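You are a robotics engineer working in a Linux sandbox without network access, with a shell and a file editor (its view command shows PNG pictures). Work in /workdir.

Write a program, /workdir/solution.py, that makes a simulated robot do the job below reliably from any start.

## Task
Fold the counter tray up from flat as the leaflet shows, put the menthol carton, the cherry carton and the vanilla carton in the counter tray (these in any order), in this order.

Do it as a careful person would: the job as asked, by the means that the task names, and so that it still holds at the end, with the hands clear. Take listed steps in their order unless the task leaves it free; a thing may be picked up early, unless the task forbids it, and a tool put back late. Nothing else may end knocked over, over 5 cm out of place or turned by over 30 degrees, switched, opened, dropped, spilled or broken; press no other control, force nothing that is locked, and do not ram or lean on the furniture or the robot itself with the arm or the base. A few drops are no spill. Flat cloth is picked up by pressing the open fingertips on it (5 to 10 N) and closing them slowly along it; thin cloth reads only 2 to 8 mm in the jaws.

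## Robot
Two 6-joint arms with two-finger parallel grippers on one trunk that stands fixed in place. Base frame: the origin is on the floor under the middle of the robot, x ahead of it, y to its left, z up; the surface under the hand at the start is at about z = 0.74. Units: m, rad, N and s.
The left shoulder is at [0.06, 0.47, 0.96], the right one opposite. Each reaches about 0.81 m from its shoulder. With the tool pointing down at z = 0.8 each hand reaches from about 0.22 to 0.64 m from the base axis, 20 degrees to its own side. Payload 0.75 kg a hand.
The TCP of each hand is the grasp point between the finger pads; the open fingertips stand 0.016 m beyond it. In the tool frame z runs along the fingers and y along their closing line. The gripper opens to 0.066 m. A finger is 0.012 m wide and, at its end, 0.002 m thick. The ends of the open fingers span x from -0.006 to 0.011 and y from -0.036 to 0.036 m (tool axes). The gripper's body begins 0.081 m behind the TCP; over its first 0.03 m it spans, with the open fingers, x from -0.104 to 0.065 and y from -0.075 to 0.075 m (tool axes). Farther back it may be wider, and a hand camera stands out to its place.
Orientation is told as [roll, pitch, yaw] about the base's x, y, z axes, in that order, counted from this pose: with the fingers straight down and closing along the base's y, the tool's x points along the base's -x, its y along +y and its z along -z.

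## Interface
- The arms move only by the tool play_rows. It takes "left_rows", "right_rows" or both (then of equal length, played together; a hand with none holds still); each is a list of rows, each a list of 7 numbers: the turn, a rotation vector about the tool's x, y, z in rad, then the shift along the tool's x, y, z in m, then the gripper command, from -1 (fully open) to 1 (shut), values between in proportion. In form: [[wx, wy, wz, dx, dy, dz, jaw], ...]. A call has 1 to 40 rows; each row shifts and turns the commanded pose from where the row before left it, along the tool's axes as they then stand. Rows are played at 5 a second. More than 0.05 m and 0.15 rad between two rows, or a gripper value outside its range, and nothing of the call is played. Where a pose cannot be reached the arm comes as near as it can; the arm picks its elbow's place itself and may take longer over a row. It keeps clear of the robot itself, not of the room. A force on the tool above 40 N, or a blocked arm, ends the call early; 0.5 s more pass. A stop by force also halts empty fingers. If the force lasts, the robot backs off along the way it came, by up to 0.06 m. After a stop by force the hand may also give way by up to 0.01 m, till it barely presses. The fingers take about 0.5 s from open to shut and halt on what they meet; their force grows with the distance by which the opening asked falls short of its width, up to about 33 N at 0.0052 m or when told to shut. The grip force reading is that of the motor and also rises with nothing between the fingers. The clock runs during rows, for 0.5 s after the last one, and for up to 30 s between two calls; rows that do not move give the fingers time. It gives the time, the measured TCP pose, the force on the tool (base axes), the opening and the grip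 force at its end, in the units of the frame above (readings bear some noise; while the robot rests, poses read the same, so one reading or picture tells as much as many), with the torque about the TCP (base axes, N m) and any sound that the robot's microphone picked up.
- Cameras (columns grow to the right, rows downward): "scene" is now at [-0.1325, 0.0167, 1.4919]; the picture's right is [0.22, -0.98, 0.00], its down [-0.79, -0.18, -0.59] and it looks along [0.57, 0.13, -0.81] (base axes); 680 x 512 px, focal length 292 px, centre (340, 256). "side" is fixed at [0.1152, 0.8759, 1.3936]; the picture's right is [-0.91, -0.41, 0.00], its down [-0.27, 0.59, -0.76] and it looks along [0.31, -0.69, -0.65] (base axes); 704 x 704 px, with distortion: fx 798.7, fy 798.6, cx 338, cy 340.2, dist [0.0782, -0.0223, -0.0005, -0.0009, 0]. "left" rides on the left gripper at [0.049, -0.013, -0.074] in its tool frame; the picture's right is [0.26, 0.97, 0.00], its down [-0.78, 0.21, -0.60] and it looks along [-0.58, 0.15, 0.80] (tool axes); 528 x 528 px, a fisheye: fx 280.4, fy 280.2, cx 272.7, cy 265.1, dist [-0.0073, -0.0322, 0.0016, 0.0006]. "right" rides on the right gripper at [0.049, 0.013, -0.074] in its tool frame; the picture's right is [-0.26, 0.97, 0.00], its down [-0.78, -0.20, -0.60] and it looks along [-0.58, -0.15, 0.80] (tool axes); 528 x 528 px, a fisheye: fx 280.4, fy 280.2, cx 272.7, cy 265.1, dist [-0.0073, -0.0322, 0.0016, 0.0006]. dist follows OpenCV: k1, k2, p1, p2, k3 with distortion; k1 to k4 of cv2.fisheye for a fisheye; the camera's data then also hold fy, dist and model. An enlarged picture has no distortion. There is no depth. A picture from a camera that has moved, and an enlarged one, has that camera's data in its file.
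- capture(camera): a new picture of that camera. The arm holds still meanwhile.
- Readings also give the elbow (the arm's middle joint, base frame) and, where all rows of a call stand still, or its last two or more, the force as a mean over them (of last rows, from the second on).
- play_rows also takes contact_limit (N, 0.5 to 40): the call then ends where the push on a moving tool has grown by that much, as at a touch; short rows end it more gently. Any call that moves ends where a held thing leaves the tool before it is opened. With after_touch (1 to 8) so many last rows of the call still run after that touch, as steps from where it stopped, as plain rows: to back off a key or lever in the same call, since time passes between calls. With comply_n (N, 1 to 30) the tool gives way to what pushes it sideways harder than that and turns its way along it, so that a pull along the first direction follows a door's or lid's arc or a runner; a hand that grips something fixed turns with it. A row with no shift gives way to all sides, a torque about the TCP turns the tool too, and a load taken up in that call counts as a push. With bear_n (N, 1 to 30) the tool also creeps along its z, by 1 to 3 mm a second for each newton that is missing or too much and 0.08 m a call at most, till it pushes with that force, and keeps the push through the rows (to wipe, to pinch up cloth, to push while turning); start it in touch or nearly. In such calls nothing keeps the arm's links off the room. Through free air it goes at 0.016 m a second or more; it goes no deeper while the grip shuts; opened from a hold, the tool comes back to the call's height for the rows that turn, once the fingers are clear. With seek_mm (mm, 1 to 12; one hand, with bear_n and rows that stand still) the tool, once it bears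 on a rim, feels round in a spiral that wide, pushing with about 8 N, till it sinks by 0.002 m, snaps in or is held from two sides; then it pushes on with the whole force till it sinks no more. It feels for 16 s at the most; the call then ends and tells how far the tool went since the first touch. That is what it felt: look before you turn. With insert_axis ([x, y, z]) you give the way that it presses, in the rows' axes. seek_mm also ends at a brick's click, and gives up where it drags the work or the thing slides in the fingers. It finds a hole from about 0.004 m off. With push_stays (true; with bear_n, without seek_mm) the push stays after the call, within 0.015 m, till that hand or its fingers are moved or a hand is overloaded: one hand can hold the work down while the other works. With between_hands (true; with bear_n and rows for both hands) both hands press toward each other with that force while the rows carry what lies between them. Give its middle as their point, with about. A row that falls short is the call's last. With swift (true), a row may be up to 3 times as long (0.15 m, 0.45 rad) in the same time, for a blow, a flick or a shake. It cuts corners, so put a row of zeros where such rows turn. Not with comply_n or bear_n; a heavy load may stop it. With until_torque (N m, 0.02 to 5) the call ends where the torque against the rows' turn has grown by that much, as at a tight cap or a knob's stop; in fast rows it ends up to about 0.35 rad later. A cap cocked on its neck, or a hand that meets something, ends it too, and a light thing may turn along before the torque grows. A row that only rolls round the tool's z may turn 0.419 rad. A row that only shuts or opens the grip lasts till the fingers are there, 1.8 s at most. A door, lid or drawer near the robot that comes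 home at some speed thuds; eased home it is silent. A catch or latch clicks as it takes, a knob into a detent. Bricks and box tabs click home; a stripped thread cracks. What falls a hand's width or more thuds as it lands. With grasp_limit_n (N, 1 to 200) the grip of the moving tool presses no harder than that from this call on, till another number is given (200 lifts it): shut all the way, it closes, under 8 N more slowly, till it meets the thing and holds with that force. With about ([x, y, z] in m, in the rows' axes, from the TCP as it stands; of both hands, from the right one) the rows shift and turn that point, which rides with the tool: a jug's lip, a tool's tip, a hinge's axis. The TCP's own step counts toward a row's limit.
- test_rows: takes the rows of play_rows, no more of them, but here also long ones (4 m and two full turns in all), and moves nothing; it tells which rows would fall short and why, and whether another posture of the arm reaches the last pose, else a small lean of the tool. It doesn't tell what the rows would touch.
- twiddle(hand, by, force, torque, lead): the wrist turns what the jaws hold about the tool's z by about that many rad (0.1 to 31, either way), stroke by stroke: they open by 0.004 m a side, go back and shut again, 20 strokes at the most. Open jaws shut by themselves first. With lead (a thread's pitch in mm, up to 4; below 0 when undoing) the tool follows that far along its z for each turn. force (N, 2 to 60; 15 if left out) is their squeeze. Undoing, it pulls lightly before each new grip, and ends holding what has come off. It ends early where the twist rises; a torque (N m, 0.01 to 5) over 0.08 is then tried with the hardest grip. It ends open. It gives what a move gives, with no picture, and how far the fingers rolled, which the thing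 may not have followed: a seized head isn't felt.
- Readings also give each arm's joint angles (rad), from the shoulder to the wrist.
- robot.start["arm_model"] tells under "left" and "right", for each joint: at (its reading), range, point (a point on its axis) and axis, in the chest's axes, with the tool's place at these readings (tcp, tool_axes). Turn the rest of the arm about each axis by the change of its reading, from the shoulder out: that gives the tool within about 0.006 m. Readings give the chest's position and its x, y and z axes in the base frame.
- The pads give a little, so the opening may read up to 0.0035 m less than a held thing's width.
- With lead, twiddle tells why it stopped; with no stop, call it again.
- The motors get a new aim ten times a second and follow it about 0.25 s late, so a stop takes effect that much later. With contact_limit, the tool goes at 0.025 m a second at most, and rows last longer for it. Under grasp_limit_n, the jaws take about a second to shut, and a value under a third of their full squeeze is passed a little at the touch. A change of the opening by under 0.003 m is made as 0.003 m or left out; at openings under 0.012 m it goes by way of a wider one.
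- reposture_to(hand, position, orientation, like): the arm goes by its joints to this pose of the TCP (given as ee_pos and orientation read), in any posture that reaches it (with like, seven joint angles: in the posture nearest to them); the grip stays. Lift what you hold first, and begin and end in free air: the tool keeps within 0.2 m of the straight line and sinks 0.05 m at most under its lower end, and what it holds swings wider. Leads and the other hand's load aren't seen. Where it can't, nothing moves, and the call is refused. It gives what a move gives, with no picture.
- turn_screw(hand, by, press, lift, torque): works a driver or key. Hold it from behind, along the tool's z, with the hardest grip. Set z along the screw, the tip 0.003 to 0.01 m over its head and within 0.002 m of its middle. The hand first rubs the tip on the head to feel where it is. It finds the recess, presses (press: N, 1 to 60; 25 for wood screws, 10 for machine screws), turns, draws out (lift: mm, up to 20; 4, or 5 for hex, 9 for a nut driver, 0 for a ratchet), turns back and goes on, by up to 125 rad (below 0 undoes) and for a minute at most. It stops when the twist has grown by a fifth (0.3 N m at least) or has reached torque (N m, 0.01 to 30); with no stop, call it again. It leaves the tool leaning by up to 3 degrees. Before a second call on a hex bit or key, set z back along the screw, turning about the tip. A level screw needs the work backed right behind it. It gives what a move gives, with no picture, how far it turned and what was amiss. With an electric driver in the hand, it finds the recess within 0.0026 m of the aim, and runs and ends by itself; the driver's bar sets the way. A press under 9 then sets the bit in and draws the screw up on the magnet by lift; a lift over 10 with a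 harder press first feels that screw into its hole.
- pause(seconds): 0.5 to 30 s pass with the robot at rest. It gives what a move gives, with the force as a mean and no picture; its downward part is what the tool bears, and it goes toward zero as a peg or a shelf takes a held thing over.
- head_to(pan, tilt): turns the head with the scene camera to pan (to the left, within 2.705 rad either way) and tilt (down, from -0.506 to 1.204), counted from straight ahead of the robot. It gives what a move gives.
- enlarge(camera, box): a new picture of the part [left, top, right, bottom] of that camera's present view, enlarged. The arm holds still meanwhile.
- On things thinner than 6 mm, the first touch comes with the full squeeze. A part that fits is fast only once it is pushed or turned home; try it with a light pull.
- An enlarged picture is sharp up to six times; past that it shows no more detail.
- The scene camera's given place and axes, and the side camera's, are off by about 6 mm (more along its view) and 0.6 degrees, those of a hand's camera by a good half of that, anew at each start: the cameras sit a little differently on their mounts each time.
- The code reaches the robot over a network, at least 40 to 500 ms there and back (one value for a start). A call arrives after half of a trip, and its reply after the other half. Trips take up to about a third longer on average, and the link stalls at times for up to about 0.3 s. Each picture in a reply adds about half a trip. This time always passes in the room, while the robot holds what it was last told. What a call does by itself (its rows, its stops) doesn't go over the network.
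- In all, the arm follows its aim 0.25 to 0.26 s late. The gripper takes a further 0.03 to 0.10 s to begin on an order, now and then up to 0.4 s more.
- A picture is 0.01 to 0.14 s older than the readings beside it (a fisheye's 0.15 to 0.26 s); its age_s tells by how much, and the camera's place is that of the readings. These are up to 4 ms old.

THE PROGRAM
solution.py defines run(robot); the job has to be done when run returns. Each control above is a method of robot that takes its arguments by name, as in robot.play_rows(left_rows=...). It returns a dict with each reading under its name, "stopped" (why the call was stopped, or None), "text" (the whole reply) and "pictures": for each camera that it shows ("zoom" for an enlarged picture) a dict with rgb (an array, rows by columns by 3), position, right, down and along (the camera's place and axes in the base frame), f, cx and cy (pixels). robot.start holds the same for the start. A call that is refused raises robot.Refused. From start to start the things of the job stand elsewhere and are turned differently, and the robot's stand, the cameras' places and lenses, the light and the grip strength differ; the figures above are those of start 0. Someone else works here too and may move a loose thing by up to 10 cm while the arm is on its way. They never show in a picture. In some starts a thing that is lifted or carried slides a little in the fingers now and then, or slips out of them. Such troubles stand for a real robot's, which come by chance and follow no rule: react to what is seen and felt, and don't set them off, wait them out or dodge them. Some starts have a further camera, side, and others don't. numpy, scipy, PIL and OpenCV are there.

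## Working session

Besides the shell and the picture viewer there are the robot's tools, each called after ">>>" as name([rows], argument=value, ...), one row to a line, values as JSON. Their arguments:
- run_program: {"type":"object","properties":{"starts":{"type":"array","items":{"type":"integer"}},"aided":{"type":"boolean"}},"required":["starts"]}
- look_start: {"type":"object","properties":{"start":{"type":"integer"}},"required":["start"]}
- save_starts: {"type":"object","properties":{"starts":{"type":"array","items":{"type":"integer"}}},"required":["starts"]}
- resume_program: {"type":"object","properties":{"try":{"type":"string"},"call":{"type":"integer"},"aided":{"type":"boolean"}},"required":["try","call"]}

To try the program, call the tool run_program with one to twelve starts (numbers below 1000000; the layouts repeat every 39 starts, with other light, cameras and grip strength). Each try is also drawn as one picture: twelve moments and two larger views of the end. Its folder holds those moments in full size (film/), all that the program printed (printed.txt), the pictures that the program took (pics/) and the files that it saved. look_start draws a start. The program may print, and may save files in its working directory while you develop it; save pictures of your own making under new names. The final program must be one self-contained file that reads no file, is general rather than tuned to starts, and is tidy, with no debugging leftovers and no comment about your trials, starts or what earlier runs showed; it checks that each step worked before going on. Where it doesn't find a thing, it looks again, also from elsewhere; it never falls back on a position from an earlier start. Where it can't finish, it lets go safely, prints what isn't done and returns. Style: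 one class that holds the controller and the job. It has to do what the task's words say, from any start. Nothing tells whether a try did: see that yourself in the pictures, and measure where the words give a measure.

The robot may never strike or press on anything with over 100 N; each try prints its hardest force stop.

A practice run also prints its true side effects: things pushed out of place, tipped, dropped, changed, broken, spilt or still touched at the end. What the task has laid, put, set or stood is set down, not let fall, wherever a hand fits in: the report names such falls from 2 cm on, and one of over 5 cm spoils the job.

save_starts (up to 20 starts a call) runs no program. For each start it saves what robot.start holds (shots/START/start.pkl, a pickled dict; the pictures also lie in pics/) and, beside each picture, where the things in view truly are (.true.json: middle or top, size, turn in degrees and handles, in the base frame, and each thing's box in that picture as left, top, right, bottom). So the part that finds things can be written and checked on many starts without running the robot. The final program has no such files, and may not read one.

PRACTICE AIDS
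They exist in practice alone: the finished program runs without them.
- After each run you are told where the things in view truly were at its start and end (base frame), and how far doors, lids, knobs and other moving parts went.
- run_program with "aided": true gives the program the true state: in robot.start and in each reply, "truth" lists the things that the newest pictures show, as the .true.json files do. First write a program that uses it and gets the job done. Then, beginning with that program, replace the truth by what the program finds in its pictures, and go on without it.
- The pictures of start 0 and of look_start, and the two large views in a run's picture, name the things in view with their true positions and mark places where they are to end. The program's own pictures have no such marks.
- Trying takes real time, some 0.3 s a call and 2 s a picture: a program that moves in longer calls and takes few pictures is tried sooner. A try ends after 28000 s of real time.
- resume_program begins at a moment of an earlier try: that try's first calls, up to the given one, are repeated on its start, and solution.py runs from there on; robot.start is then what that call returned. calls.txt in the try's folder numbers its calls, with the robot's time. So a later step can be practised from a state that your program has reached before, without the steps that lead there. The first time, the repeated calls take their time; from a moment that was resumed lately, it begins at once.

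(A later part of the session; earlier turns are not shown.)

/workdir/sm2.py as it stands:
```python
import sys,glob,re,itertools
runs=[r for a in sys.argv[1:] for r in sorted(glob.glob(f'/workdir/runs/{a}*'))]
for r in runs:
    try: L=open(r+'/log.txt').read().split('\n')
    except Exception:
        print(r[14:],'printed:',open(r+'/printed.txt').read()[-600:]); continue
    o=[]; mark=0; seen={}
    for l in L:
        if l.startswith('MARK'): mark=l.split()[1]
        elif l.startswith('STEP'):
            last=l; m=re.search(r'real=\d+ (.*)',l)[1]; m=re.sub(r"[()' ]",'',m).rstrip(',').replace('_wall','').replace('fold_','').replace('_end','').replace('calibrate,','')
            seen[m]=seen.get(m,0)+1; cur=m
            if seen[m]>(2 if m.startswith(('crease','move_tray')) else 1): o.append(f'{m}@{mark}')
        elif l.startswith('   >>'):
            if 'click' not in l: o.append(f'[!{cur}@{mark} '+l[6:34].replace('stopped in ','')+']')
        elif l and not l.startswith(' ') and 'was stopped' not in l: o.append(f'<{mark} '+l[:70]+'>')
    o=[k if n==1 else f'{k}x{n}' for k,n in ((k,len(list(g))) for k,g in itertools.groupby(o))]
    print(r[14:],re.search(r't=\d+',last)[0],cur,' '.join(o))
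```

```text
truly, parts that move: counter tray right back ear turns from 90 (shut) to 0 (open) degrees: 0 at the start, -53.6 to 163.3 on the way, 89.5 at the end; counter tray back wall turns from 90 (shut) to 0 (open) degrees: 0 at the start, 0 to 153.6 on the way, 89.4 at the end; counter tray right outer wall turns from 90 (shut) to 0 (open) degrees: 0 at the start, -0.1 to 90.4 on the way, 89.5 at the end; counter tray right wall top turns from 90 (shut) to 0 (open) degrees: 0 at the start, 0 to 99.3 on the way, 90.7 at the end; counter tray right inner wall turns from 90 (shut) to 0 (open) degrees: 0 at the start, -0.1 to 111.4 on the way, 88.5 at the end; counter tray left back ear turns from 90 (shut) to 0 (open) degrees: 0 at the start, -53.6 to 163.1 on the way, 89.5 at the end; counter tray right front ear turns from 90 (shut) to 0 (open) degrees: 0 at the start, -47.8 to 167 on the way, 89.5 at the end; counter tray front wall turns from 90 (shut) to 0 (open) degrees: 0 at the start, 0 to 152.2 on the way, 89.4 at the end

start 71: the program ran to its end; ended at 1106 s after 556 calls; force stops 0; side effects: none; picture: runs/088_start71/film.png
truly, at the start (base frame, m): counter tray middle [0.449, 0.042, 0.741], turned -93.0 degrees; menthol carton middle [0.436, 0.339, 0.762], turned -152.0 degrees; counter tray inside top [0.453, 0.041, 0.743], turned -93.0 degrees; cherry carton middle [0.539, -0.28, 0.762], turned 152.0 degrees; vanilla carton middle [0.345, -0.265, 0.762], turned 62.0 degrees; counter tray right inner wall middle [0.44, -0.16, 0.741], turned to 0.0 degrees (shut 90.0, open 0.0); counter tray right wall top middle [0.441, -0.131, 0.741], turned to 0.0 degrees (shut 90.0, open 0.0); counter tray right front ear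 middle [0.356, -0.094, 0.741], turned to 0.0 degrees (shut 90.0, open 0.0); counter tray right outer wall middle [0.443, -0.101, 0.741], turned to 0.0 degrees (shut 90.0, open 0.0); counter tray left front ear middle [0.368, 0.185, 0.741], turned to 0.0 degrees (shut 90.0, open 0.0); counter tray right back ear middle [0.529, -0.102, 0.741], turned to 0.0 degrees (shut 90.0, open 0.0); counter tray front wall middle [0.361, 0.046, 0.741], turned to 0.0 degrees (shut 90.0, open 0.0); counter tray left outer wall middle [0.455, 0.184, 0.741], turned to 0.0 degrees (shut 90.0, open 0.0); counter tray left wall top middle [0.457, 0.214, 0.741], turned to 0.0 degrees (shut 90.0, open 0.0); counter tray left inner wall middle [0.458, 0.243, 0.741], turned to 0.0 degrees (shut 90.0, open 0.0); counter tray left back ear middle [0.542, 0.177, 0.741], turned to 0.0 degrees (shut 90.0, open 0.0)
truly, at the end (base frame, m): counter tray middle [0.397, 0.0, 0.741], turned -90.0 degrees; menthol carton middle [0.398, 0.065, 0.765], turned -179.0 degrees; counter tray inside top [0.401, 0.0, 0.743], turned -90.0 degrees; cherry carton middle [0.399, -0.065, 0.765], turned 0.0 degrees; vanilla carton middle [0.4, -0.002, 0.765], turned 1.0 degrees; counter tray left wall top middle [0.396, 0.113, 0.794], turned to 90.7 degrees (shut 90.0, open 0.0); counter tray right wall top middle [0.398, -0.113, 0.794], turned to 91.2 degrees (shut 90.0, open 0.0); counter tray left outer wall middle [0.396, 0.116, 0.768], turned to 89.5 degrees (shut 90.0, open 0.0); counter tray right outer wall middle [0.398, -0.116, 0.768], turned to 89.5 degrees (shut 90.0, open 0.0); counter tray left front ear middle [0.361, 0.112, 0.767], turned to 89.5 degrees (shut 90.0, open 0.0); counter tray right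 front ear middle [0.363, -0.113, 0.767], turned to 89.5 degrees (shut 90.0, open 0.0); counter tray left inner wall middle [0.396, 0.109, 0.768], turned to 88.5 degrees (shut 90.0, open 0.0); counter tray left back ear middle [0.43, 0.113, 0.767], turned to 89.5 degrees (shut 90.0, open 0.0); counter tray right inner wall middle [0.398, -0.109, 0.768], turned to 88.0 degrees (shut 90.0, open 0.0); counter tray right back ear middle [0.432, -0.112, 0.767], turned to 89.5 degrees (shut 90.0, open 0.0)
truly, parts that move: counter tray right inner wall turns from 90 (shut) to 0 (open) degrees: 0 at the start, -0.1 to 108.8 on the way, 88 at the end; counter tray right wall top turns from 90 (shut) to 0 (open) degrees: 0 at the start, 0 to 99.2 on the way, 91.2 at the end; counter tray right front ear turns from 90 (shut) to 0 (open) degrees: 0 at the start, -54.4 to 160.3 on the way, 89.5 at the end; counter tray right outer wall turns from 90 (shut) to 0 (open) degrees: 0 at the start, -0.8 to 90.4 on the way, 89.5 at the end; counter tray left front ear turns from 90 (shut) to 0 (open) degrees: 0 at the start, -54.4 to 162.1 on the way, 89.5 at the end; counter tray right back ear turns from 90 (shut) to 0 (open) degrees: 0 at the start, -40.8 to 169.5 on the way, 89.5 at the end; counter tray front wall turns from 90 (shut) to 0 (open) degrees: 0 at the start, 0 to 153.7 on the way, 89.4 at the end; counter tray left outer wall turns from 90 (shut) to 0 (open) degrees: 0 at the start, -0.1 to 90.4 on the way, 89.5 at the end

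start 2: the program ran to its end; ended at 1032 s after 554 calls; force stops 0; side effects: none; picture: runs/088_start2/film.png
truly, at the start (base frame, m): counter tray middle [0.484, -0.003, 0.741], turned 108.0 degrees; menthol carton middle [0.541, 0.3, 0.762], turned 19.0 degrees; counter tray inside top [0.48, -0.004, 0.743], turned 108.0 degrees; cherry carton middle [0.502, -0.316, 0.762], turned -114.0 degrees; vanilla carton middle [0.366, -0.315, 0.762], turned -19.0 degrees; counter tray left back ear middle [0.445, -0.162, 0.741], turned to 0.0 degrees (shut 90.0, open 0.0); counter tray left inner wall middle [0.547, -0.194, 0.741], turned to 0.0 degrees (shut 90.0, open 0.0); counter tray left wall top middle [0.538, -0.166, 0.741], turned to 0.0 degrees (shut 90.0, open 0.0); counter tray left outer wall middle [0.528, -0.138, 0.741], turned to 0.0 degrees (shut 90.0, open 0.0); counter tray back wall middle [0.4, -0.03, 0.741], turned to 0.0 degrees (shut 90.0, open 0.0); counter tray right back ear middle [0.358, 0.103, 0.741], turned to 0.0 degrees (shut 90.0, open 0.0); counter tray left front ear middle [0.61, -0.108, 0.741], turned to 0.0 degrees (shut 90.0, open 0.0); counter tray right outer wall middle [0.439, 0.133, 0.741], turned to 0.0 degrees (shut 90.0, open 0.0); counter tray right wall top middle [0.43, 0.161, 0.741], turned to 0.0 degrees (shut 90.0, open 0.0); counter tray right inner wall middle [0.421, 0.189, 0.741], turned to 0.0 degrees (shut 90.0, open 0.0); counter tray leaflet middle [0.767, -0.124, 0.873], turned -81.0 degrees
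truly, at the end (base frame, m): counter tray middle [0.386, -0.001, 0.741], turned 90.0 degrees; menthol carton middle [0.384, 0.064, 0.765], turned 0.0 degrees; counter tray inside top [0.382, -0.001, 0.743], turned 90.0 degrees; cherry carton middle [0.385, -0.067, 0.765], turned -180.0 degrees; vanilla carton middle [0.388, -0.001, 0.765], turned 180.0 degrees; counter tray left wall top middle [0.386, -0.113, 0.794], turned to 90.7 degrees (shut 90.0, open 0.0); counter tray right wall top middle [0.386, 0.112, 0.795], turned to 90.4 degrees (shut 90.0, open 0.0); counter tray left outer wall middle [0.386, -0.117, 0.768], turned to 89.5 degrees (shut 90.0, open 0.0); counter tray left back ear middle [0.351, -0.113, 0.767], turned to 89.5 degrees (shut 90.0, open 0.0); counter tray left inner wall middle [0.386, -0.11, 0.768], turned to 88.5 degrees (shut 90.0, open 0.0); counter tray left front ear middle [0.421, -0.113, 0.767], turned to 89.5 degrees (shut 90.0, open 0.0); counter tray right outer wall middle [0.386, 0.115, 0.768], turned to 89.5 degrees (shut 90.0, open 0.0); counter tray right back ear middle [0.351, 0.112, 0.767], turned to 89.5 degrees (shut 90.0, open 0.0); counter tray right inner wall middle [0.386, 0.108, 0.768], turned to 88.8 degrees (shut 90.0, open 0.0); counter tray right front ear middle [0.421, 0.112, 0.767], turned to 89.5 degrees (shut 90.0, open 0.0)
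truly, parts that move: counter tray left back ear turns from 90 (shut) to 0 (open) degrees: 0 at the start, -67.9 to 161 on the way, 89.5 at the end; counter tray left inner wall turns from 90 (shut) to 0 (open) degrees: 0 at the start, 0 to 110.5 on the way, 88.5 at the end; counter tray left wall top turns from 90 (shut) to 0 (open) degrees: 0 at the start, 0 to 99.5 on the way, 90.7 at the end; counter tray left outer wall turns from 90 (shut) to 0 (open) degrees: 0 at the start, -0.1 to 90.4 on the way, 89.5 at the end; counter tray back wall turns from 90 (shut) to 0 (open) degrees: 0 at the start, 0 to 158.1 on the way, 89.3 at the end; counter tray right back ear turns from 90 (shut) to 0 (open) degrees: 0 at the start, -67.9 to 161.7 on the way, 89.5 at the end; counter tray left front ear turns from 90 (shut) to 0 (open) degrees: 0 at the start, -42.7 to 164.3 on the way, 89.5 at the end; counter tray right outer wall turns from 90 (shut) to 0 (open) degrees: 0 at the start, -2.3 to 90.4 on the way, 89.5 at the end

start 4: the program ran to its end; ended at 32 s after 27 calls; force stops 0; side effects: none; picture: runs/088_start4/film.png
truly, at the start (base frame, m): counter tray middle [0.373, -0.052, 0.741], turned -116.0 degrees; menthol carton middle [0.539, 0.32, 0.762], turned -3.0 degrees; counter tray inside top [0.376, -0.054, 0.743], turned -116.0 degrees; cherry carton middle [0.313, -0.359, 0.762], turned -147.0 degrees; vanilla carton middle [0.432, -0.253, 0.762], turned 65.0 degrees; counter tray right back ear middle [0.389, -0.216, 0.741], turned to 0.0 degrees (shut 90.0, open 0.0); counter tray right outer wall middle [0.31, -0.18, 0.741], turned to 0.0 degrees (shut 90.0, open 0.0); counter tray right wall top middle [0.296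, -0.207, 0.741], turned to 0.0 degrees (shut 90.0, open 0.0); counter tray right inner wall middle [0.283, -0.233, 0.741], turned to 0.0 degrees (shut 90.0, open 0.0); counter tray left front ear middle [0.357, 0.111, 0.741], turned to 0.0 degrees (shut 90.0, open 0.0); counter tray left outer wall middle [0.436, 0.076, 0.741], turned to 0.0 degrees (shut 90.0, open 0.0); counter tray left wall top middle [0.449, 0.102, 0.741], turned to 0.0 degrees (shut 90.0, open 0.0); counter tray front wall middle [0.294, -0.013, 0.741], turned to 0.0 degrees (shut 90.0, open 0.0); counter tray back wall middle [0.452, -0.091, 0.741], turned to 0.0 degrees (shut 90.0, open 0.0); counter tray right front ear middle [0.233, -0.139, 0.741], turned to 0.0 degrees (shut 90.0, open 0.0); counter tray left inner wall middle [0.462, 0.129, 0.741], turned to 0.0 degrees (shut 90.0, open 0.0)
truly, at the end (base frame, m): counter tray middle [0.373, -0.052, 0.741], turned -116.0 degrees; menthol carton middle [0.539, 0.32, 0.762], turned -3.0 degrees; counter tray inside top [0.376, -0.054, 0.743], turned -116.0 degrees; cherry carton middle [0.313, -0.359, 0.762], turned -147.0 degrees; vanilla carton middle [0.432, -0.253, 0.762], turned 65.0 degrees; counter tray right inner wall middle [0.283, -0.233, 0.741], turned to 0.0 degrees (shut 90.0, open 0.0); counter tray right back ear middle [0.389, -0.216, 0.741], turned to 0.0 degrees (shut 90.0, open 0.0); counter tray right wall top middle [0.296, -0.207, 0.741], turned to 0.0 degrees (shut 90.0, open 0.0); counter tray right outer wall middle [0.31, -0.18, 0.741], turned to 0.0 degrees (shut 90.0, open 0.0); counter tray right front ear middle [0.233, -0.139, 0.741], turned to 0.0 degrees (shut 90.0, open 0.0); counter tray left inner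 wall middle [0.462, 0.129, 0.741], turned to 0.0 degrees (shut 90.0, open 0.0); counter tray left front ear middle [0.357, 0.111, 0.741], turned to 0.0 degrees (shut 90.0, open 0.0); counter tray left wall top middle [0.449, 0.102, 0.741], turned to 0.0 degrees (shut 90.0, open 0.0); counter tray back wall middle [0.452, -0.091, 0.741], turned to 0.0 degrees (shut 90.0, open 0.0)
truly, parts that move: counter tray right back ear turns from 90 (shut) to 0 (open) degrees: 0 at the start, 0 to 0 on the way, 0 at the end; counter tray right outer wall turns from 90 (shut) to 0 (open) degrees: 0 at the start, 0 to 0 on the way, 0 at the end; counter tray right wall top turns from 90 (shut) to 0 (open) degrees: 0 at the start, 0 to 0 on the way, 0 at the end; counter tray right inner wall turns from 90 (shut) to 0 (open) degrees: 0 at the start, 0 to 0 on the way, 0 at the end; counter tray left front ear turns from 90 (shut) to 0 (open) degrees: 0 at the start, 0 to 0 on the way, 0 at the end; counter tray left outer wall turns from 90 (shut) to 0 (open) degrees: 0 at the start, 0 to 0 on the way, 0 at the end; counter tray left wall top turns from 90 (shut) to 0 (open) degrees: 0 at the start, 0 to 0 on the way, 0 at the end; counter tray front wall turns from 90 (shut) to 0 (open) degrees: 0 at the start, 0 to 0 on the way, 0 at the end

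start 7: the program ran to its end; ended at 1645 s after 829 calls; force stops 2, the hardest at 40 N; side effects: none; picture: runs/088_start7/film.png
truly, at the start (base frame, m): counter tray middle [0.414, -0.098, 0.741], turned -100.0 degrees; menthol carton middle [0.443, 0.253, 0.762], turned -43.0 degrees; counter tray inside top [0.418, -0.099, 0.743], turned -100.0 degrees; cherry carton middle [0.635, -0.367, 0.762], turned -59.0 degrees; vanilla carton middle [0.438, -0.375, 0.762], turned 141.0 degrees; counter tray left front ear middle [0.353, 0.055, 0.741], turned to 0.0 degrees (shut 90.0, open 0.0); counter tray right inner wall middle [0.378, -0.297, 0.741], turned to 0.0 degrees (shut 90.0, open 0.0); counter tray right wall top middle [0.383, -0.268, 0.741], turned to 0.0 degrees (shut 90.0, open 0.0); counter tray left outer wall middle [0.439, 0.042, 0.741], turned to 0.0 degrees (shut 90.0, open 0.0); counter tray left wall top middle [0.444, 0.072, 0.741], turned to 0.0 degrees (shut 90.0, open 0.0); counter tray left inner wall middle [0.449, 0.1, 0.741], turned to 0.0 degrees (shut 90.0, open 0.0); counter tray right back ear middle [0.474, -0.251, 0.741], turned to 0.0 degrees (shut 90.0, open 0.0); counter tray right outer wall middle [0.388, -0.238, 0.741], turned to 0.0 degrees (shut 90.0, open 0.0); counter tray front wall middle [0.327, -0.083, 0.741], turned to 0.0 degrees (shut 90.0, open 0.0); counter tray right front ear middle [0.304, -0.22, 0.741], turned to 0.0 degrees (shut 90.0, open 0.0); counter tray left back ear middle [0.524, 0.024, 0.741], turned to 0.0 degrees (shut 90.0, open 0.0)
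truly, at the end (base frame, m): counter tray middle [0.397, 0.01, 0.741], turned -90.0 degrees; menthol carton middle [0.404, 0.341, 0.762], turned -179.0 degrees; counter tray inside top [0.401, 0.01, 0.743], turned -90.0 degrees; cherry carton middle [0.635, -0.367, 0.762], turned -59.0 degrees; vanilla carton middle [0.415, -0.411, 0.762], turned -1.0 degrees; counter tray right inner wall middle [0.397, -0.15, 0.786], turned to 41.4 degrees (shut 90.0, open 0.0); counter tray right wall top middle [0.397, -0.158, 0.759], turned to 54.6 degrees (shut 90.0, open 0.0); counter tray left wall top middle [0.396, 0.123, 0.795], turned to 89.4 degrees (shut 90.0, open 0.0); counter tray right outer wall middle [0.397, -0.131, 0.748], turned to 15.0 degrees (shut 90.0, open 0.0); counter tray left outer wall middle [0.396, 0.126, 0.768], turned to 89.4 degrees (shut 90.0, open 0.0); counter tray left front ear middle [0.362, 0.123, 0.767], turned to 89.5 degrees (shut 90.0, open 0.0); counter tray right front ear middle [0.362, -0.104, 0.767], turned to 86.4 degrees (shut 90.0, open 0.0); counter tray left inner wall middle [0.396, 0.119, 0.769], turned to 89.8 degrees (shut 90.0, open 0.0); counter tray left back ear middle [0.432, 0.123, 0.768], turned to 89.5 degrees (shut 90.0, open 0.0); counter tray right back ear middle [0.432, -0.099, 0.768], turned to 96.0 degrees (shut 90.0, open 0.0)
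truly, parts that move: counter tray left front ear turns from 90 (shut) to 0 (open) degrees: 0 at the start, -61 to 162.1 on the way, 89.5 at the end; counter tray right inner wall turns from 90 (shut) to 0 (open) degrees: 0 at the start, -0.2 to 78.1 on the way, 41.4 at the end; counter tray right wall top turns from 90 (shut) to 0 (open) degrees: 0 at the start, -0.6 to 99.6 on the way, 54.6 at the end; counter tray left outer wall turns from 90 (shut) to 0 (open) degrees: 0 at the start, -0.3 to 90.4 on the way, 89.4 at the end; counter tray left wall top turns from 90 (shut) to 0 (open) degrees: 0 at the start, -0.9 to 99.3 on the way, 89.4 at the end; counter tray left inner wall turns from 90 (shut) to 0 (open) degrees: 0 at the start, -0.5 to 113.8 on the way, 89.8 at the end; counter tray right back ear turns from 90 (shut) to 0 (open) degrees: 0 at the start, -37.7 to 172 on the way, 96 at the end; counter tray right outer wall turns from 90 (shut) to 0 (open) degrees: 0 at the start, -3.1 to 90.4 on the way, 15 at the end

start 16: the program ran to its end; ended at 1228 s after 571 calls; force stops 0; side effects: none; picture: runs/088_start16/film.png
truly, at the start (base frame, m): counter tray middle [0.361, -0.025, 0.741], turned -112.0 degrees; menthol carton middle [0.633, 0.103, 0.762], turned -95.0 degrees; counter tray inside top [0.364, -0.027, 0.743], turned -112.0 degrees; cherry carton middle [0.563, -0.22, 0.762], turned -24.0 degrees; vanilla carton middle [0.379, -0.357, 0.762], turned -64.0 degrees; counter tray left front ear middle [0.333, 0.137, 0.741], turned to 0.0 degrees (shut 90.0, open 0.0); counter tray left outer wall middle [0.414, 0.107, 0.741], turned to 0.0 degrees (shut 90.0, open 0.0); counter tray left wall top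 middle [0.425, 0.135, 0.741], turned to 0.0 degrees (shut 90.0, open 0.0); counter tray front wall middle [0.279, 0.008, 0.741], turned to 0.0 degrees (shut 90.0, open 0.0); counter tray left inner wall middle [0.437, 0.162, 0.741], turned to 0.0 degrees (shut 90.0, open 0.0); counter tray left back ear middle [0.494, 0.072, 0.741], turned to 0.0 degrees (shut 90.0, open 0.0); counter tray right back ear middle [0.389, -0.187, 0.741], turned to 0.0 degrees (shut 90.0, open 0.0); counter tray back wall middle [0.442, -0.058, 0.741], turned to 0.0 degrees (shut 90.0, open 0.0); counter tray right inner wall middle [0.285, -0.212, 0.741], turned to 0.0 degrees (shut 90.0, open 0.0); counter tray right wall top middle [0.296, -0.185, 0.741], turned to 0.0 degrees (shut 90.0, open 0.0); counter tray right outer wall middle [0.307, -0.157, 0.741], turned to 0.0 degrees (shut 90.0, open 0.0)
truly, at the end (base frame, m): counter tray middle [0.388, -0.008, 0.741], turned -95.0 degrees; menthol carton middle [0.396, 0.057, 0.765], turned -5.0 degrees; counter tray inside top [0.392, -0.008, 0.743], turned -95.0 degrees; cherry carton middle [0.383, -0.072, 0.765], turned 176.0 degrees; vanilla carton middle [0.392, -0.008, 0.765], turned 176.0 degrees; counter tray right wall top middle [0.379, -0.12, 0.794], turned to 92.9 degrees (shut 90.0, open 0.0); counter tray right outer wall middle [0.379, -0.124, 0.768], turned to 89.5 degrees (shut 90.0, open 0.0); counter tray right back ear middle [0.413, -0.123, 0.767], turned to 89.5 degrees (shut 90.0, open 0.0); counter tray right inner wall middle [0.379, -0.117, 0.768], turned to 86.3 degrees (shut 90.0, open 0.0); counter tray right front ear middle [0.344, -0.117, 0.767], turned to 89.5 degrees (shut 90.0, open 0.0); counter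 tray left wall top middle [0.398, 0.104, 0.794], turned to 91.9 degrees (shut 90.0, open 0.0); counter tray left front ear middle [0.363, 0.107, 0.767], turned to 89.5 degrees (shut 90.0, open 0.0); counter tray left outer wall middle [0.398, 0.108, 0.768], turned to 89.5 degrees (shut 90.0, open 0.0); counter tray left inner wall middle [0.397, 0.1, 0.768], turned to 87.4 degrees (shut 90.0, open 0.0); counter tray left back ear middle [0.432, 0.101, 0.767], turned to 89.5 degrees (shut 90.0, open 0.0)
truly, parts that move: counter tray left front ear turns from 90 (shut) to 0 (open) degrees: 0 at the start, -53.9 to 163.2 on the way, 89.5 at the end; counter tray left outer wall turns from 90 (shut) to 0 (open) degrees: 0 at the start, -0.8 to 90.4 on the way, 89.5 at the end; counter tray left wall top turns from 90 (shut) to 0 (open) degrees: 0 at the start, -0.7 to 99.4 on the way, 91.9 at the end; counter tray front wall turns from 90 (shut) to 0 (open) degrees: 0 at the start, -0.1 to 153.6 on the way, 89.3 at the end; counter tray left inner wall turns from 90 (shut) to 0 (open) degrees: 0 at the start, -0.4 to 108.6 on the way, 87.4 at the end; counter tray left back ear turns from 90 (shut) to 0 (open) degrees: 0 at the start, -50.2 to 169.8 on the way, 89.5 at the end; counter tray right back ear turns from 90 (shut) to 0 (open) degrees: 0 at the start, -50.2 to 169.8 on the way, 89.5 at the end; counter tray back wall turns from 90 (shut) to 0 (open) degrees: 0 at the start, 0 to 153 on the way, 89.3 at the end

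start 20: the program ran to its end; ended at 1265 s after 641 calls; force stops 1, the hardest at 40 N; side effects: none; picture: runs/088_start20/film.png
truly, at the start (base frame, m): counter tray middle [0.301, 0.021, 0.741], turned 60.0 degrees; menthol carton middle [0.364, 0.279, 0.762], turned -142.0 degrees; counter tray inside top [0.297, 0.023, 0.743], turned 60.0 degrees; cherry carton middle [0.393, -0.432, 0.762], turned -140.0 degrees; vanilla carton middle [0.499, -0.185, 0.762], turned 112.0 degrees; counter tray right outer wall middle [0.371, 0.145, 0.741], turned to 0.0 degrees (shut 90.0, open 0.0); counter tray right wall top middle [0.386, 0.171, 0.741], turned to 0.0 degrees (shut 90.0, open 0.0); counter tray right front ear middle [0.445, 0.099, 0.741], turned to 0.0 degrees (shut 90.0, open 0.0); counter tray right back ear middle [0.295, 0.185, 0.741], turned to 0.0 degrees (shut 90.0, open 0.0); counter tray front wall middle [0.377, -0.023, 0.741], turned to 0.0 degrees (shut 90.0, open 0.0); counter tray back wall middle [0.224, 0.065, 0.741], turned to 0.0 degrees (shut 90.0, open 0.0); counter tray right inner wall middle [0.401, 0.196, 0.741], turned to 0.0 degrees (shut 90.0, open 0.0); counter tray left outer wall middle [0.23, -0.102, 0.741], turned to 0.0 degrees (shut 90.0, open 0.0); counter tray left front ear middle [0.307, -0.143, 0.741], turned to 0.0 degrees (shut 90.0, open 0.0); counter tray left back ear middle [0.156, -0.057, 0.741], turned to 0.0 degrees (shut 90.0, open 0.0); counter tray left wall top middle [0.215, -0.128, 0.741], turned to 0.0 degrees (shut 90.0, open 0.0)
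truly, at the end (base frame, m): counter tray middle [0.399, -0.009, 0.741], turned 87.0 degrees; menthol carton middle [0.367, 0.332, 0.762], turned -179.0 degrees; counter tray inside top [0.395, -0.009, 0.743], turned 87.0 degrees; cherry carton middle [0.393, -0.432, 0.762], turned -140.0 degrees; vanilla carton middle [0.53, -0.269, 0.762], turned 1.0 degrees; counter tray left inner wall middle [0.389, -0.21, 0.743], turned to -0.1 degrees (shut 90.0, open 0.0); counter tray left wall top middle [0.39, -0.181, 0.742], turned to 0.1 degrees (shut 90.0, open 0.0); counter tray right wall top middle [0.406, 0.142, 0.784], turned to 43.1 degrees (shut 90.0, open 0.0); counter tray right inner wall middle [0.405, 0.12, 0.802], turned to 55.0 degrees (shut 90.0, open 0.0); counter tray left outer wall middle [0.392, -0.151, 0.742], turned to 0.8 degrees (shut 90.0, open 0.0); counter tray left back ear middle [0.357, -0.123, 0.768], turned to 82.5 degrees (shut 90.0, open 0.0); counter tray left front ear middle [0.435, -0.125, 0.773], turned to 86.5 degrees (shut 90.0, open 0.0); counter tray right outer wall middle [0.405, 0.124, 0.761], turned to 48.1 degrees (shut 90.0, open 0.0); counter tray right back ear middle [0.368, 0.108, 0.768], turned to 84.0 degrees (shut 90.0, open 0.0); counter tray right front ear middle [0.447, 0.109, 0.773], turned to 74.2 degrees (shut 90.0, open 0.0)
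truly, parts that move: counter tray right outer wall turns from 90 (shut) to 0 (open) degrees: 0 at the start, -2.4 to 90.5 on the way, 48.1 at the end; counter tray right wall top turns from 90 (shut) to 0 (open) degrees: 0 at the start, -0.7 to 99.2 on the way, 43.1 at the end; counter tray right front ear turns from 90 (shut) to 0 (open) degrees: 0 at the start, -49.9 to 164.9 on the way, 74.2 at the end; counter tray right back ear turns from 90 (shut) to 0 (open) degrees: 0 at the start, -57.1 to 161.3 on the way, 84 at the end; counter tray front wall turns from 90 (shut) to 0 (open) degrees: 0 at the start, 0 to 152.5 on the way, 75.5 at the end; counter tray back wall turns from 90 (shut) to 0 (open) degrees: 0 at the start, 0 to 154.6 on the way, 87 at the end; counter tray right inner wall turns from 90 (shut) to 0 (open) degrees: 0 at the start, -0.3 to 120.7 on the way, 55 at the end; counter tray left outer wall turns from 90 (shut) to 0 (open) degrees: 0 at the start, -0.1 to 2.2 on the way, 0.8 at the end

start 27: the program ran to its end; ended at 1246 s after 564 calls; force stops 0; side effects: none; picture: runs/088_start27/film.png
truly, at the start (base frame, m): counter tray middle [0.319, 0.015, 0.741], turned -80.0 degrees; menthol carton middle [0.485, 0.224, 0.762], turned 153.0 degrees; counter tray inside top [0.323, 0.016, 0.743], turned -80.0 degrees; cherry carton middle [0.481, -0.221, 0.762], turned -19.0 degrees; vanilla carton middle [0.449, -0.344, 0.762], turned 138.0 degrees; counter tray left outer wall middle [0.293, 0.155, 0.741], turned to 0.0 degrees (shut 90.0, open 0.0); counter tray left back ear middle [0.379, 0.168, 0.741], turned to 0.0 degrees (shut 90.0, open 0.0); counter tray left wall top middle [0.288, 0.185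, 0.741], turned to 0.0 degrees (shut 90.0, open 0.0); counter tray back wall middle [0.406, 0.031, 0.741], turned to 0.0 degrees (shut 90.0, open 0.0); counter tray left inner wall middle [0.283, 0.213, 0.741], turned to 0.0 degrees (shut 90.0, open 0.0); counter tray left front ear middle [0.209, 0.137, 0.741], turned to 0.0 degrees (shut 90.0, open 0.0); counter tray right inner wall middle [0.355, -0.183, 0.741], turned to 0.0 degrees (shut 90.0, open 0.0); counter tray front wall middle [0.232, -0.001, 0.741], turned to 0.0 degrees (shut 90.0, open 0.0); counter tray right wall top middle [0.35, -0.155, 0.741], turned to 0.0 degrees (shut 90.0, open 0.0); counter tray right back ear middle [0.429, -0.107, 0.741], turned to 0.0 degrees (shut 90.0, open 0.0); counter tray right outer wall middle [0.345, -0.125, 0.741], turned to 0.0 degrees (shut 90.0, open 0.0)
truly, at the end (base frame, m): counter tray middle [0.399, -0.003, 0.741], turned -91.0 degrees; menthol carton middle [0.404, 0.062, 0.765], turned 179.0 degrees; counter tray inside top [0.403, -0.003, 0.743], turned -91.0 degrees; cherry carton middle [0.4, -0.067, 0.765], turned 178.0 degrees; vanilla carton middle [0.405, -0.004, 0.765], turned 1.0 degrees; counter tray right wall top middle [0.397, -0.115, 0.795], turned to 90.2 degrees (shut 90.0, open 0.0); counter tray left wall top middle [0.401, 0.11, 0.794], turned to 91.0 degrees (shut 90.0, open 0.0); counter tray right outer wall middle [0.396, -0.119, 0.768], turned to 89.5 degrees (shut 90.0, open 0.0); counter tray right inner wall middle [0.397, -0.112, 0.768], turned to 89.0 degrees (shut 90.0, open 0.0); counter tray left outer wall middle [0.401, 0.113, 0.768], turned to 89.5 degrees (shut 90.0, open 0.0); counter tray left front ear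 middle [0.366, 0.111, 0.767], turned to 89.5 degrees (shut 90.0, open 0.0); counter tray right back ear middle [0.431, -0.116, 0.767], turned to 89.5 degrees (shut 90.0, open 0.0); counter tray left inner wall middle [0.401, 0.106, 0.768], turned to 88.3 degrees (shut 90.0, open 0.0); counter tray left back ear middle [0.435, 0.109, 0.767], turned to 89.5 degrees (shut 90.0, open 0.0)
truly, parts that move: counter tray left outer wall turns from 90 (shut) to 0 (open) degrees: 0 at the start, -1.6 to 90.4 on the way, 89.5 at the end; counter tray left back ear turns from 90 (shut) to 0 (open) degrees: 0 at the start, -37 to 167.4 on the way, 89.5 at the end; counter tray left wall top turns from 90 (shut) to 0 (open) degrees: 0 at the start, -0.8 to 99.4 on the way, 91 at the end; counter tray back wall turns from 90 (shut) to 0 (open) degrees: 0 at the start, 0 to 149.2 on the way, 89.4 at the end; counter tray left inner wall turns from 90 (shut) to 0 (open) degrees: 0 at the start, -0.5 to 110.1 on the way, 88.3 at the end; counter tray left front ear turns from 90 (shut) to 0 (open) degrees: 0 at the start, -51.5 to 159.1 on the way, 89.5 at the end; counter tray right inner wall turns from 90 (shut) to 0 (open) degrees: 0 at the start, 0 to 110.7 on the way, 89 at the end; counter tray front wall turns from 90 (shut) to 0 (open) degrees: 0 at the start, 0 to 152.8 on the way, 89.4 at the end

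start 30: the program ran to its end; ended at 20 s after 27 calls; force stops 0; side effects: none; picture: runs/088_start30/film.png
truly, at the start (base frame, m): counter tray middle [0.501, -0.033, 0.741], turned -76.0 degrees; menthol carton middle [0.57, 0.308, 0.762], turned 69.0 degrees; counter tray inside top [0.504, -0.032, 0.743], turned -76.0 degrees; cherry carton middle [0.614, -0.325, 0.762], turned -20.0 degrees; vanilla carton middle [0.296, -0.152, 0.762], turned -124.0 degrees; counter tray left inner wall middle [0.452, 0.162, 0.741], turned to 0.0 degrees (shut 90.0, open 0.0); counter tray left wall top middle [0.459, 0.134, 0.741], turned to 0.0 degrees (shut 90.0, open 0.0); counter tray left front ear middle [0.383, 0.081, 0.741], turned to 0.0 degrees (shut 90.0, open 0.0); counter tray left outer wall middle [0.466, 0.105, 0.741], turned to 0.0 degrees (shut 90.0, open 0.0); counter tray left back ear middle [0.551, 0.123, 0.741], turned to 0.0 degrees (shut 90.0, open 0.0); counter tray front wall middle [0.415, -0.055, 0.741], turned to 0.0 degrees (shut 90.0, open 0.0); counter tray right front ear middle [0.45, -0.19, 0.741], turned to 0.0 degrees (shut 90.0, open 0.0); counter tray back wall middle [0.586, -0.012, 0.741], turned to 0.0 degrees (shut 90.0, open 0.0); counter tray right outer wall middle [0.535, -0.172, 0.741], turned to 0.0 degrees (shut 90.0, open 0.0); counter tray right wall top middle [0.542, -0.201, 0.741], turned to 0.0 degrees (shut 90.0, open 0.0); counter tray right inner wall middle [0.549, -0.229, 0.741], turned to 0.0 degrees (shut 90.0, open 0.0)
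truly, at the end (base frame, m): counter tray middle [0.501, -0.033, 0.741], turned -76.0 degrees; menthol carton middle [0.57, 0.308, 0.762], turned 69.0 degrees; counter tray inside top [0.504, -0.032, 0.743], turned -76.0 degrees; cherry carton middle [0.614, -0.325, 0.762], turned -20.0 degrees; vanilla carton middle [0.296, -0.152, 0.762], turned -124.0 degrees; counter tray right front ear middle [0.45, -0.19, 0.741], turned to 0.0 degrees (shut 90.0, open 0.0); counter tray right inner wall middle [0.549, -0.229, 0.741], turned to 0.0 degrees (shut 90.0, open 0.0); counter tray left inner wall middle [0.452, 0.162, 0.741], turned to 0.0 degrees (shut 90.0, open 0.0); counter tray right wall top middle [0.542, -0.201, 0.741], turned to 0.0 degrees (shut 90.0, open 0.0); counter tray right outer wall middle [0.535, -0.172, 0.741], turned to 0.0 degrees (shut 90.0, open 0.0); counter tray left wall top middle [0.459, 0.134, 0.741], turned to 0.0 degrees (shut 90.0, open 0.0); counter tray left outer wall middle [0.466, 0.105, 0.741], turned to 0.0 degrees (shut 90.0, open 0.0); counter tray left front ear middle [0.383, 0.081, 0.741], turned to 0.0 degrees (shut 90.0, open 0.0)
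truly, parts that move: counter tray left inner wall turns from 90 (shut) to 0 (open) degrees: 0 at the start, 0 to 0 on the way, 0 at the end; counter tray left wall top turns from 90 (shut) to 0 (open) degrees: 0 at the start, 0 to 0 on the way, 0 at the end; counter tray left front ear turns from 90 (shut) to 0 (open) degrees: 0 at the start, 0 to 0 on the way, 0 at the end; counter tray left outer wall turns from 90 (shut) to 0 (open) degrees: 0 at the start, 0 to 0 on the way, 0 at the end; counter tray left back ear turns from 90 (shut) to 0 (open) degrees: 0 at the start, 0 to 0 on the way, 0 at the end; counter tray front wall turns from 90 (shut) to 0 (open) degrees: 0 at the start, 0 to 0 on the way, 0 at the end; counter tray right front ear turns from 90 (shut) to 0 (open) degrees: 0 at the start, 0 to 0 on the way, 0 at the end; counter tray back wall turns from 90 (shut) to 0 (open) degrees: 0 at the start, 0 to 0 on the way, 0 at the end

start 38: the program ran to its end; ended at 27 s after 27 calls; force stops 0; side effects: none; picture: runs/088_start38/film.png
truly, at the start (base frame, m): counter tray middle [0.398, 0.028, 0.741], turned 63.0 degrees; menthol carton middle [0.47, 0.325, 0.762], turned 18.0 degrees; counter tray inside top [0.394, 0.03, 0.743], turned 63.0 degrees; cherry carton middle [0.606, -0.186, 0.762], turned -62.0 degrees; vanilla carton middle [0.343, -0.235, 0.762], turned -24.0 degrees; counter tray left wall top middle [0.321, -0.126, 0.741], turned to 0.0 degrees (shut 90.0, open 0.0); counter tray left outer wall middle [0.334, -0.099, 0.741], turned to 0.0 degrees (shut 90.0, open 0.0); counter tray left inner wall middle [0.308, -0.152, 0.741], turned to 0.0 degrees (shut 90.0, open 0.0); counter tray left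 front ear middle [0.413, -0.136, 0.741], turned to 0.0 degrees (shut 90.0, open 0.0); counter tray left back ear middle [0.258, -0.058, 0.741], turned to 0.0 degrees (shut 90.0, open 0.0); counter tray back wall middle [0.319, 0.068, 0.741], turned to 0.0 degrees (shut 90.0, open 0.0); counter tray right back ear middle [0.383, 0.192, 0.741], turned to 0.0 degrees (shut 90.0, open 0.0); counter tray front wall middle [0.477, -0.011, 0.741], turned to 0.0 degrees (shut 90.0, open 0.0); counter tray right outer wall middle [0.462, 0.156, 0.741], turned to 0.0 degrees (shut 90.0, open 0.0); counter tray right wall top middle [0.475, 0.182, 0.741], turned to 0.0 degrees (shut 90.0, open 0.0); counter tray right inner wall middle [0.488, 0.209, 0.741], turned to 0.0 degrees (shut 90.0, open 0.0)
truly, at the end (base frame, m): counter tray middle [0.398, 0.028, 0.741], turned 63.0 degrees; menthol carton middle [0.47, 0.325, 0.762], turned 18.0 degrees; counter tray inside top [0.394, 0.03, 0.743], turned 63.0 degrees; cherry carton middle [0.606, -0.186, 0.762], turned -62.0 degrees; vanilla carton middle [0.343, -0.235, 0.762], turned -24.0 degrees; counter tray right back ear middle [0.383, 0.192, 0.741], turned to 0.0 degrees (shut 90.0, open 0.0); counter tray right inner wall middle [0.488, 0.209, 0.741], turned to 0.0 degrees (shut 90.0, open 0.0); counter tray right wall top middle [0.475, 0.182, 0.741], turned to 0.0 degrees (shut 90.0, open 0.0); counter tray left inner wall middle [0.308, -0.152, 0.741], turned to 0.0 degrees (shut 90.0, open 0.0); counter tray right outer wall middle [0.462, 0.156, 0.741], turned to 0.0 degrees (shut 90.0, open 0.0); counter tray left front ear middle [0.413, -0.136, 0.741], turned to 0.0 degrees (shut 90.0, open 0.0); counter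 tray left wall top middle [0.321, -0.126, 0.741], turned to 0.0 degrees (shut 90.0, open 0.0); counter tray left outer wall middle [0.334, -0.099, 0.741], turned to 0.0 degrees (shut 90.0, open 0.0)
truly, parts that move: counter tray left wall top turns from 90 (shut) to 0 (open) degrees: 0 at the start, 0 to 0 on the way, 0 at the end; counter tray left outer wall turns from 90 (shut) to 0 (open) degrees: 0 at the start, 0 to 0 on the way, 0 at the end; counter tray left inner wall turns from 90 (shut) to 0 (open) degrees: 0 at the start, 0 to 0 on the way, 0 at the end; counter tray left front ear turns from 90 (shut) to 0 (open) degrees: 0 at the start, 0 to 0 on the way, 0 at the end; counter tray left back ear turns from 90 (shut) to 0 (open) degrees: 0 at the start, 0 to 0 on the way, 0 at the end; counter tray back wall turns from 90 (shut) to 0 (open) degrees: 0 at the start, 0 to 0 on the way, 0 at the end; counter tray right back ear turns from 90 (shut) to 0 (open) degrees: 0 at the start, 0 to 0 on the way, 0 at the end; counter tray front wall turns from 90 (shut) to 0 (open) degrees: 0 at the start, 0 to 0 on the way, 0 at the end
```

```bash
cd /workdir; python3 sm2.py 088
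```

```text
088_start11 t=1396 None crease,-1@217 crease,-1@235 crease,1@294 [!roll,1@431 row 9 (right hand] roll,1@452 <452 roll_end: the inner wall has not gone home> set,-1@471 set,-1@482 roll,1@493 <493 roll_end: the inner wall has not gone home> roll,1@513 <615 put_in: the cherry carton is not where it was> put_in,cherry@623
088_start16 t=1227 None crack@106 crease,-1@201 crease,-1@219 crease,1@277 put_in,menthol@512
088_start2 t=1032 None crease,-1@183 crease,1@243 crease,1@261 move_tray@398
088_start20 t=1264 roll,1 crease,-1@216 move_tray@257 crease,1@287 [!roll,1@424 row 12 (right han] roll,1@456 <456 roll_end: the inner wall has not gone home> set,-1@475 set,-1@486 roll,1@497 <497 roll_end: the inner wall has not gone home> set,1@517 roll,1@528 roll,1@547 <547 roll_end: the inner wall has not gone home> roll,1@566 <566 roll_end: the inner wall has not gone home> set,1@586 roll,1@597 <597 roll_end: the inner wall has not gone home> roll,1@616 <616 roll_end: the inner wall has not gone home> roll,1@636 <636 Not done: folding the tray, putting in the menthol carton, putting in >
088_start27 t=1245 None <25 put_aside: the menthol carton is not held well> crease,-1@214 crease,1@273 move_tray@380
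088_start30 t=1245 None <4 survey: the tray was not found> <9 survey: the tray was not found> <15 survey: the tray was not found> <21 survey: the tray was not found> <21 Not done: folding the tray, putting in the menthol carton, putting in >
088_start38 t=1245 None <4 survey: the tray was not found> <9 survey: the tray was not found> <15 survey: the tray was not found> <21 survey: the tray was not found> <21 Not done: folding the tray, putting in the menthol carton, putting in >
088_start4 t=1245 None <4 survey: the tray was not found> <9 survey: the tray was not found> <15 survey: the tray was not found> <21 survey: the tray was not found> <21 Not done: folding the tray, putting in the menthol carton, putting in >
088_start53 t=1058 None crease,-1@203 crease,-1@222 crease,1@280
088_start65 t=1295 roll,-1 crease,-1@171 crease,-1@189 crease,1@260 roll,-1@469 <469 roll_end: the inner wall has not gone home> roll,-1@488 <488 roll_end: the inner wall has not gone home> roll,-1@507 ear,-1,-1@526 raise,-1@548 roll,-1@567 <567 roll_end: the inner wall has not gone home> move_tray@586 roll,-1@598 <598 roll_end: the inner wall has not gone home> roll,-1@617 <617 roll_end: the inner wall has not gone home> roll,-1@636 <636 roll_end: the inner wall has not gone home> move_tray@655 roll,-1@667 <667 Not done: folding the tray, putting in the menthol carton, putting in >
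088_start7 t=1644 raise,-1 crack@127 crease,-1@224 crease,1@283 crease,1@301 [!roll,1@438 row 18 (right han] roll,1@458 <458 roll_end: the inner wall has not gone home> set,-1@477 roll,1@488 <488 roll_end: the inner wall has not gone home> set,-1@519 roll,1@530 <530 roll_end: the inner wall has not gone home> roll,1@550 [!roll,-1@604 row 9 (left hand)] roll,-1@626 <626 roll_end: the inner wall has not gone home> ear,-1,-1@645 raise,-1@679 raise,-1@698 raise,-1@717 move_tray@736 raise,-1@748 raise,-1@767 raise,-1@786 raise,-1@805 raise,-1@824 <824 Not done: folding the tray, putting in the menthol carton, putting in >
088_start71 t=1105 None crease,-1@186 crease,-1@204 crease,1@263 [!ear,-1,-1@347 row 7 (right hand]
```

```bash
cd /workdir; for s in 4 30 38; do head -3 runs/088_start$s/log.txt | cut -c1-200; done; python3 - <<'E'
import cv2,numpy as np
ims=[np.hstack([cv2.imread(f'/workdir/runs/088_start{s}/pics/{n}_zoom.png') for n in ('009','010')]) for s in (4,30,38)]
cv2.imwrite('/workdir/v/a.png',cv2.resize(np.vstack(ims),None,fx=0.8,fy=0.8,interpolation=cv2.INTER_AREA))
E
```

```text
MARK 4
  5 travel<park l@[360,460,960] e[ 1.1 -2.5 -1.4] F[9,-1,1] g66 r@[360,-460,960] e[ 1.8 -0.6  2. ] F[9,1,2] g66 
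 LOOK 9 False (390.0,-57.0,64.0)  | true (373,-52,64,t0)
MARK 4
 LOOK 9 False (525.0,-36.0,104.0)  | true (501,-33,104,t0)
survey: the tray was not found
MARK 4
  5 travel<park l@[360,460,960] e[-0.5 -3.2 -0.3] F[1,-1,4] g66 r@[360,-460,960] e[ 0.7 -1.1 -1.2] F[-4,1,0] g66 
 LOOK 9 False (381.0,27.0,64.0)  | true (398,28,63,t0)[ WARN:0@0.041] global loadsave.cpp:275 findDecoder imread_('/workdir/runs/088_start30/pics/010_zoom.png'): can't open/read file: check file path/integrity
Traceback (most recent call last):
  File "<stdin>", line 2, in <module>
ValueError: all the input arrays must have same number of dimensions, but the array at index 0 has 3 dimension(s) and the array at index 1 has 1 dimension(s)
```

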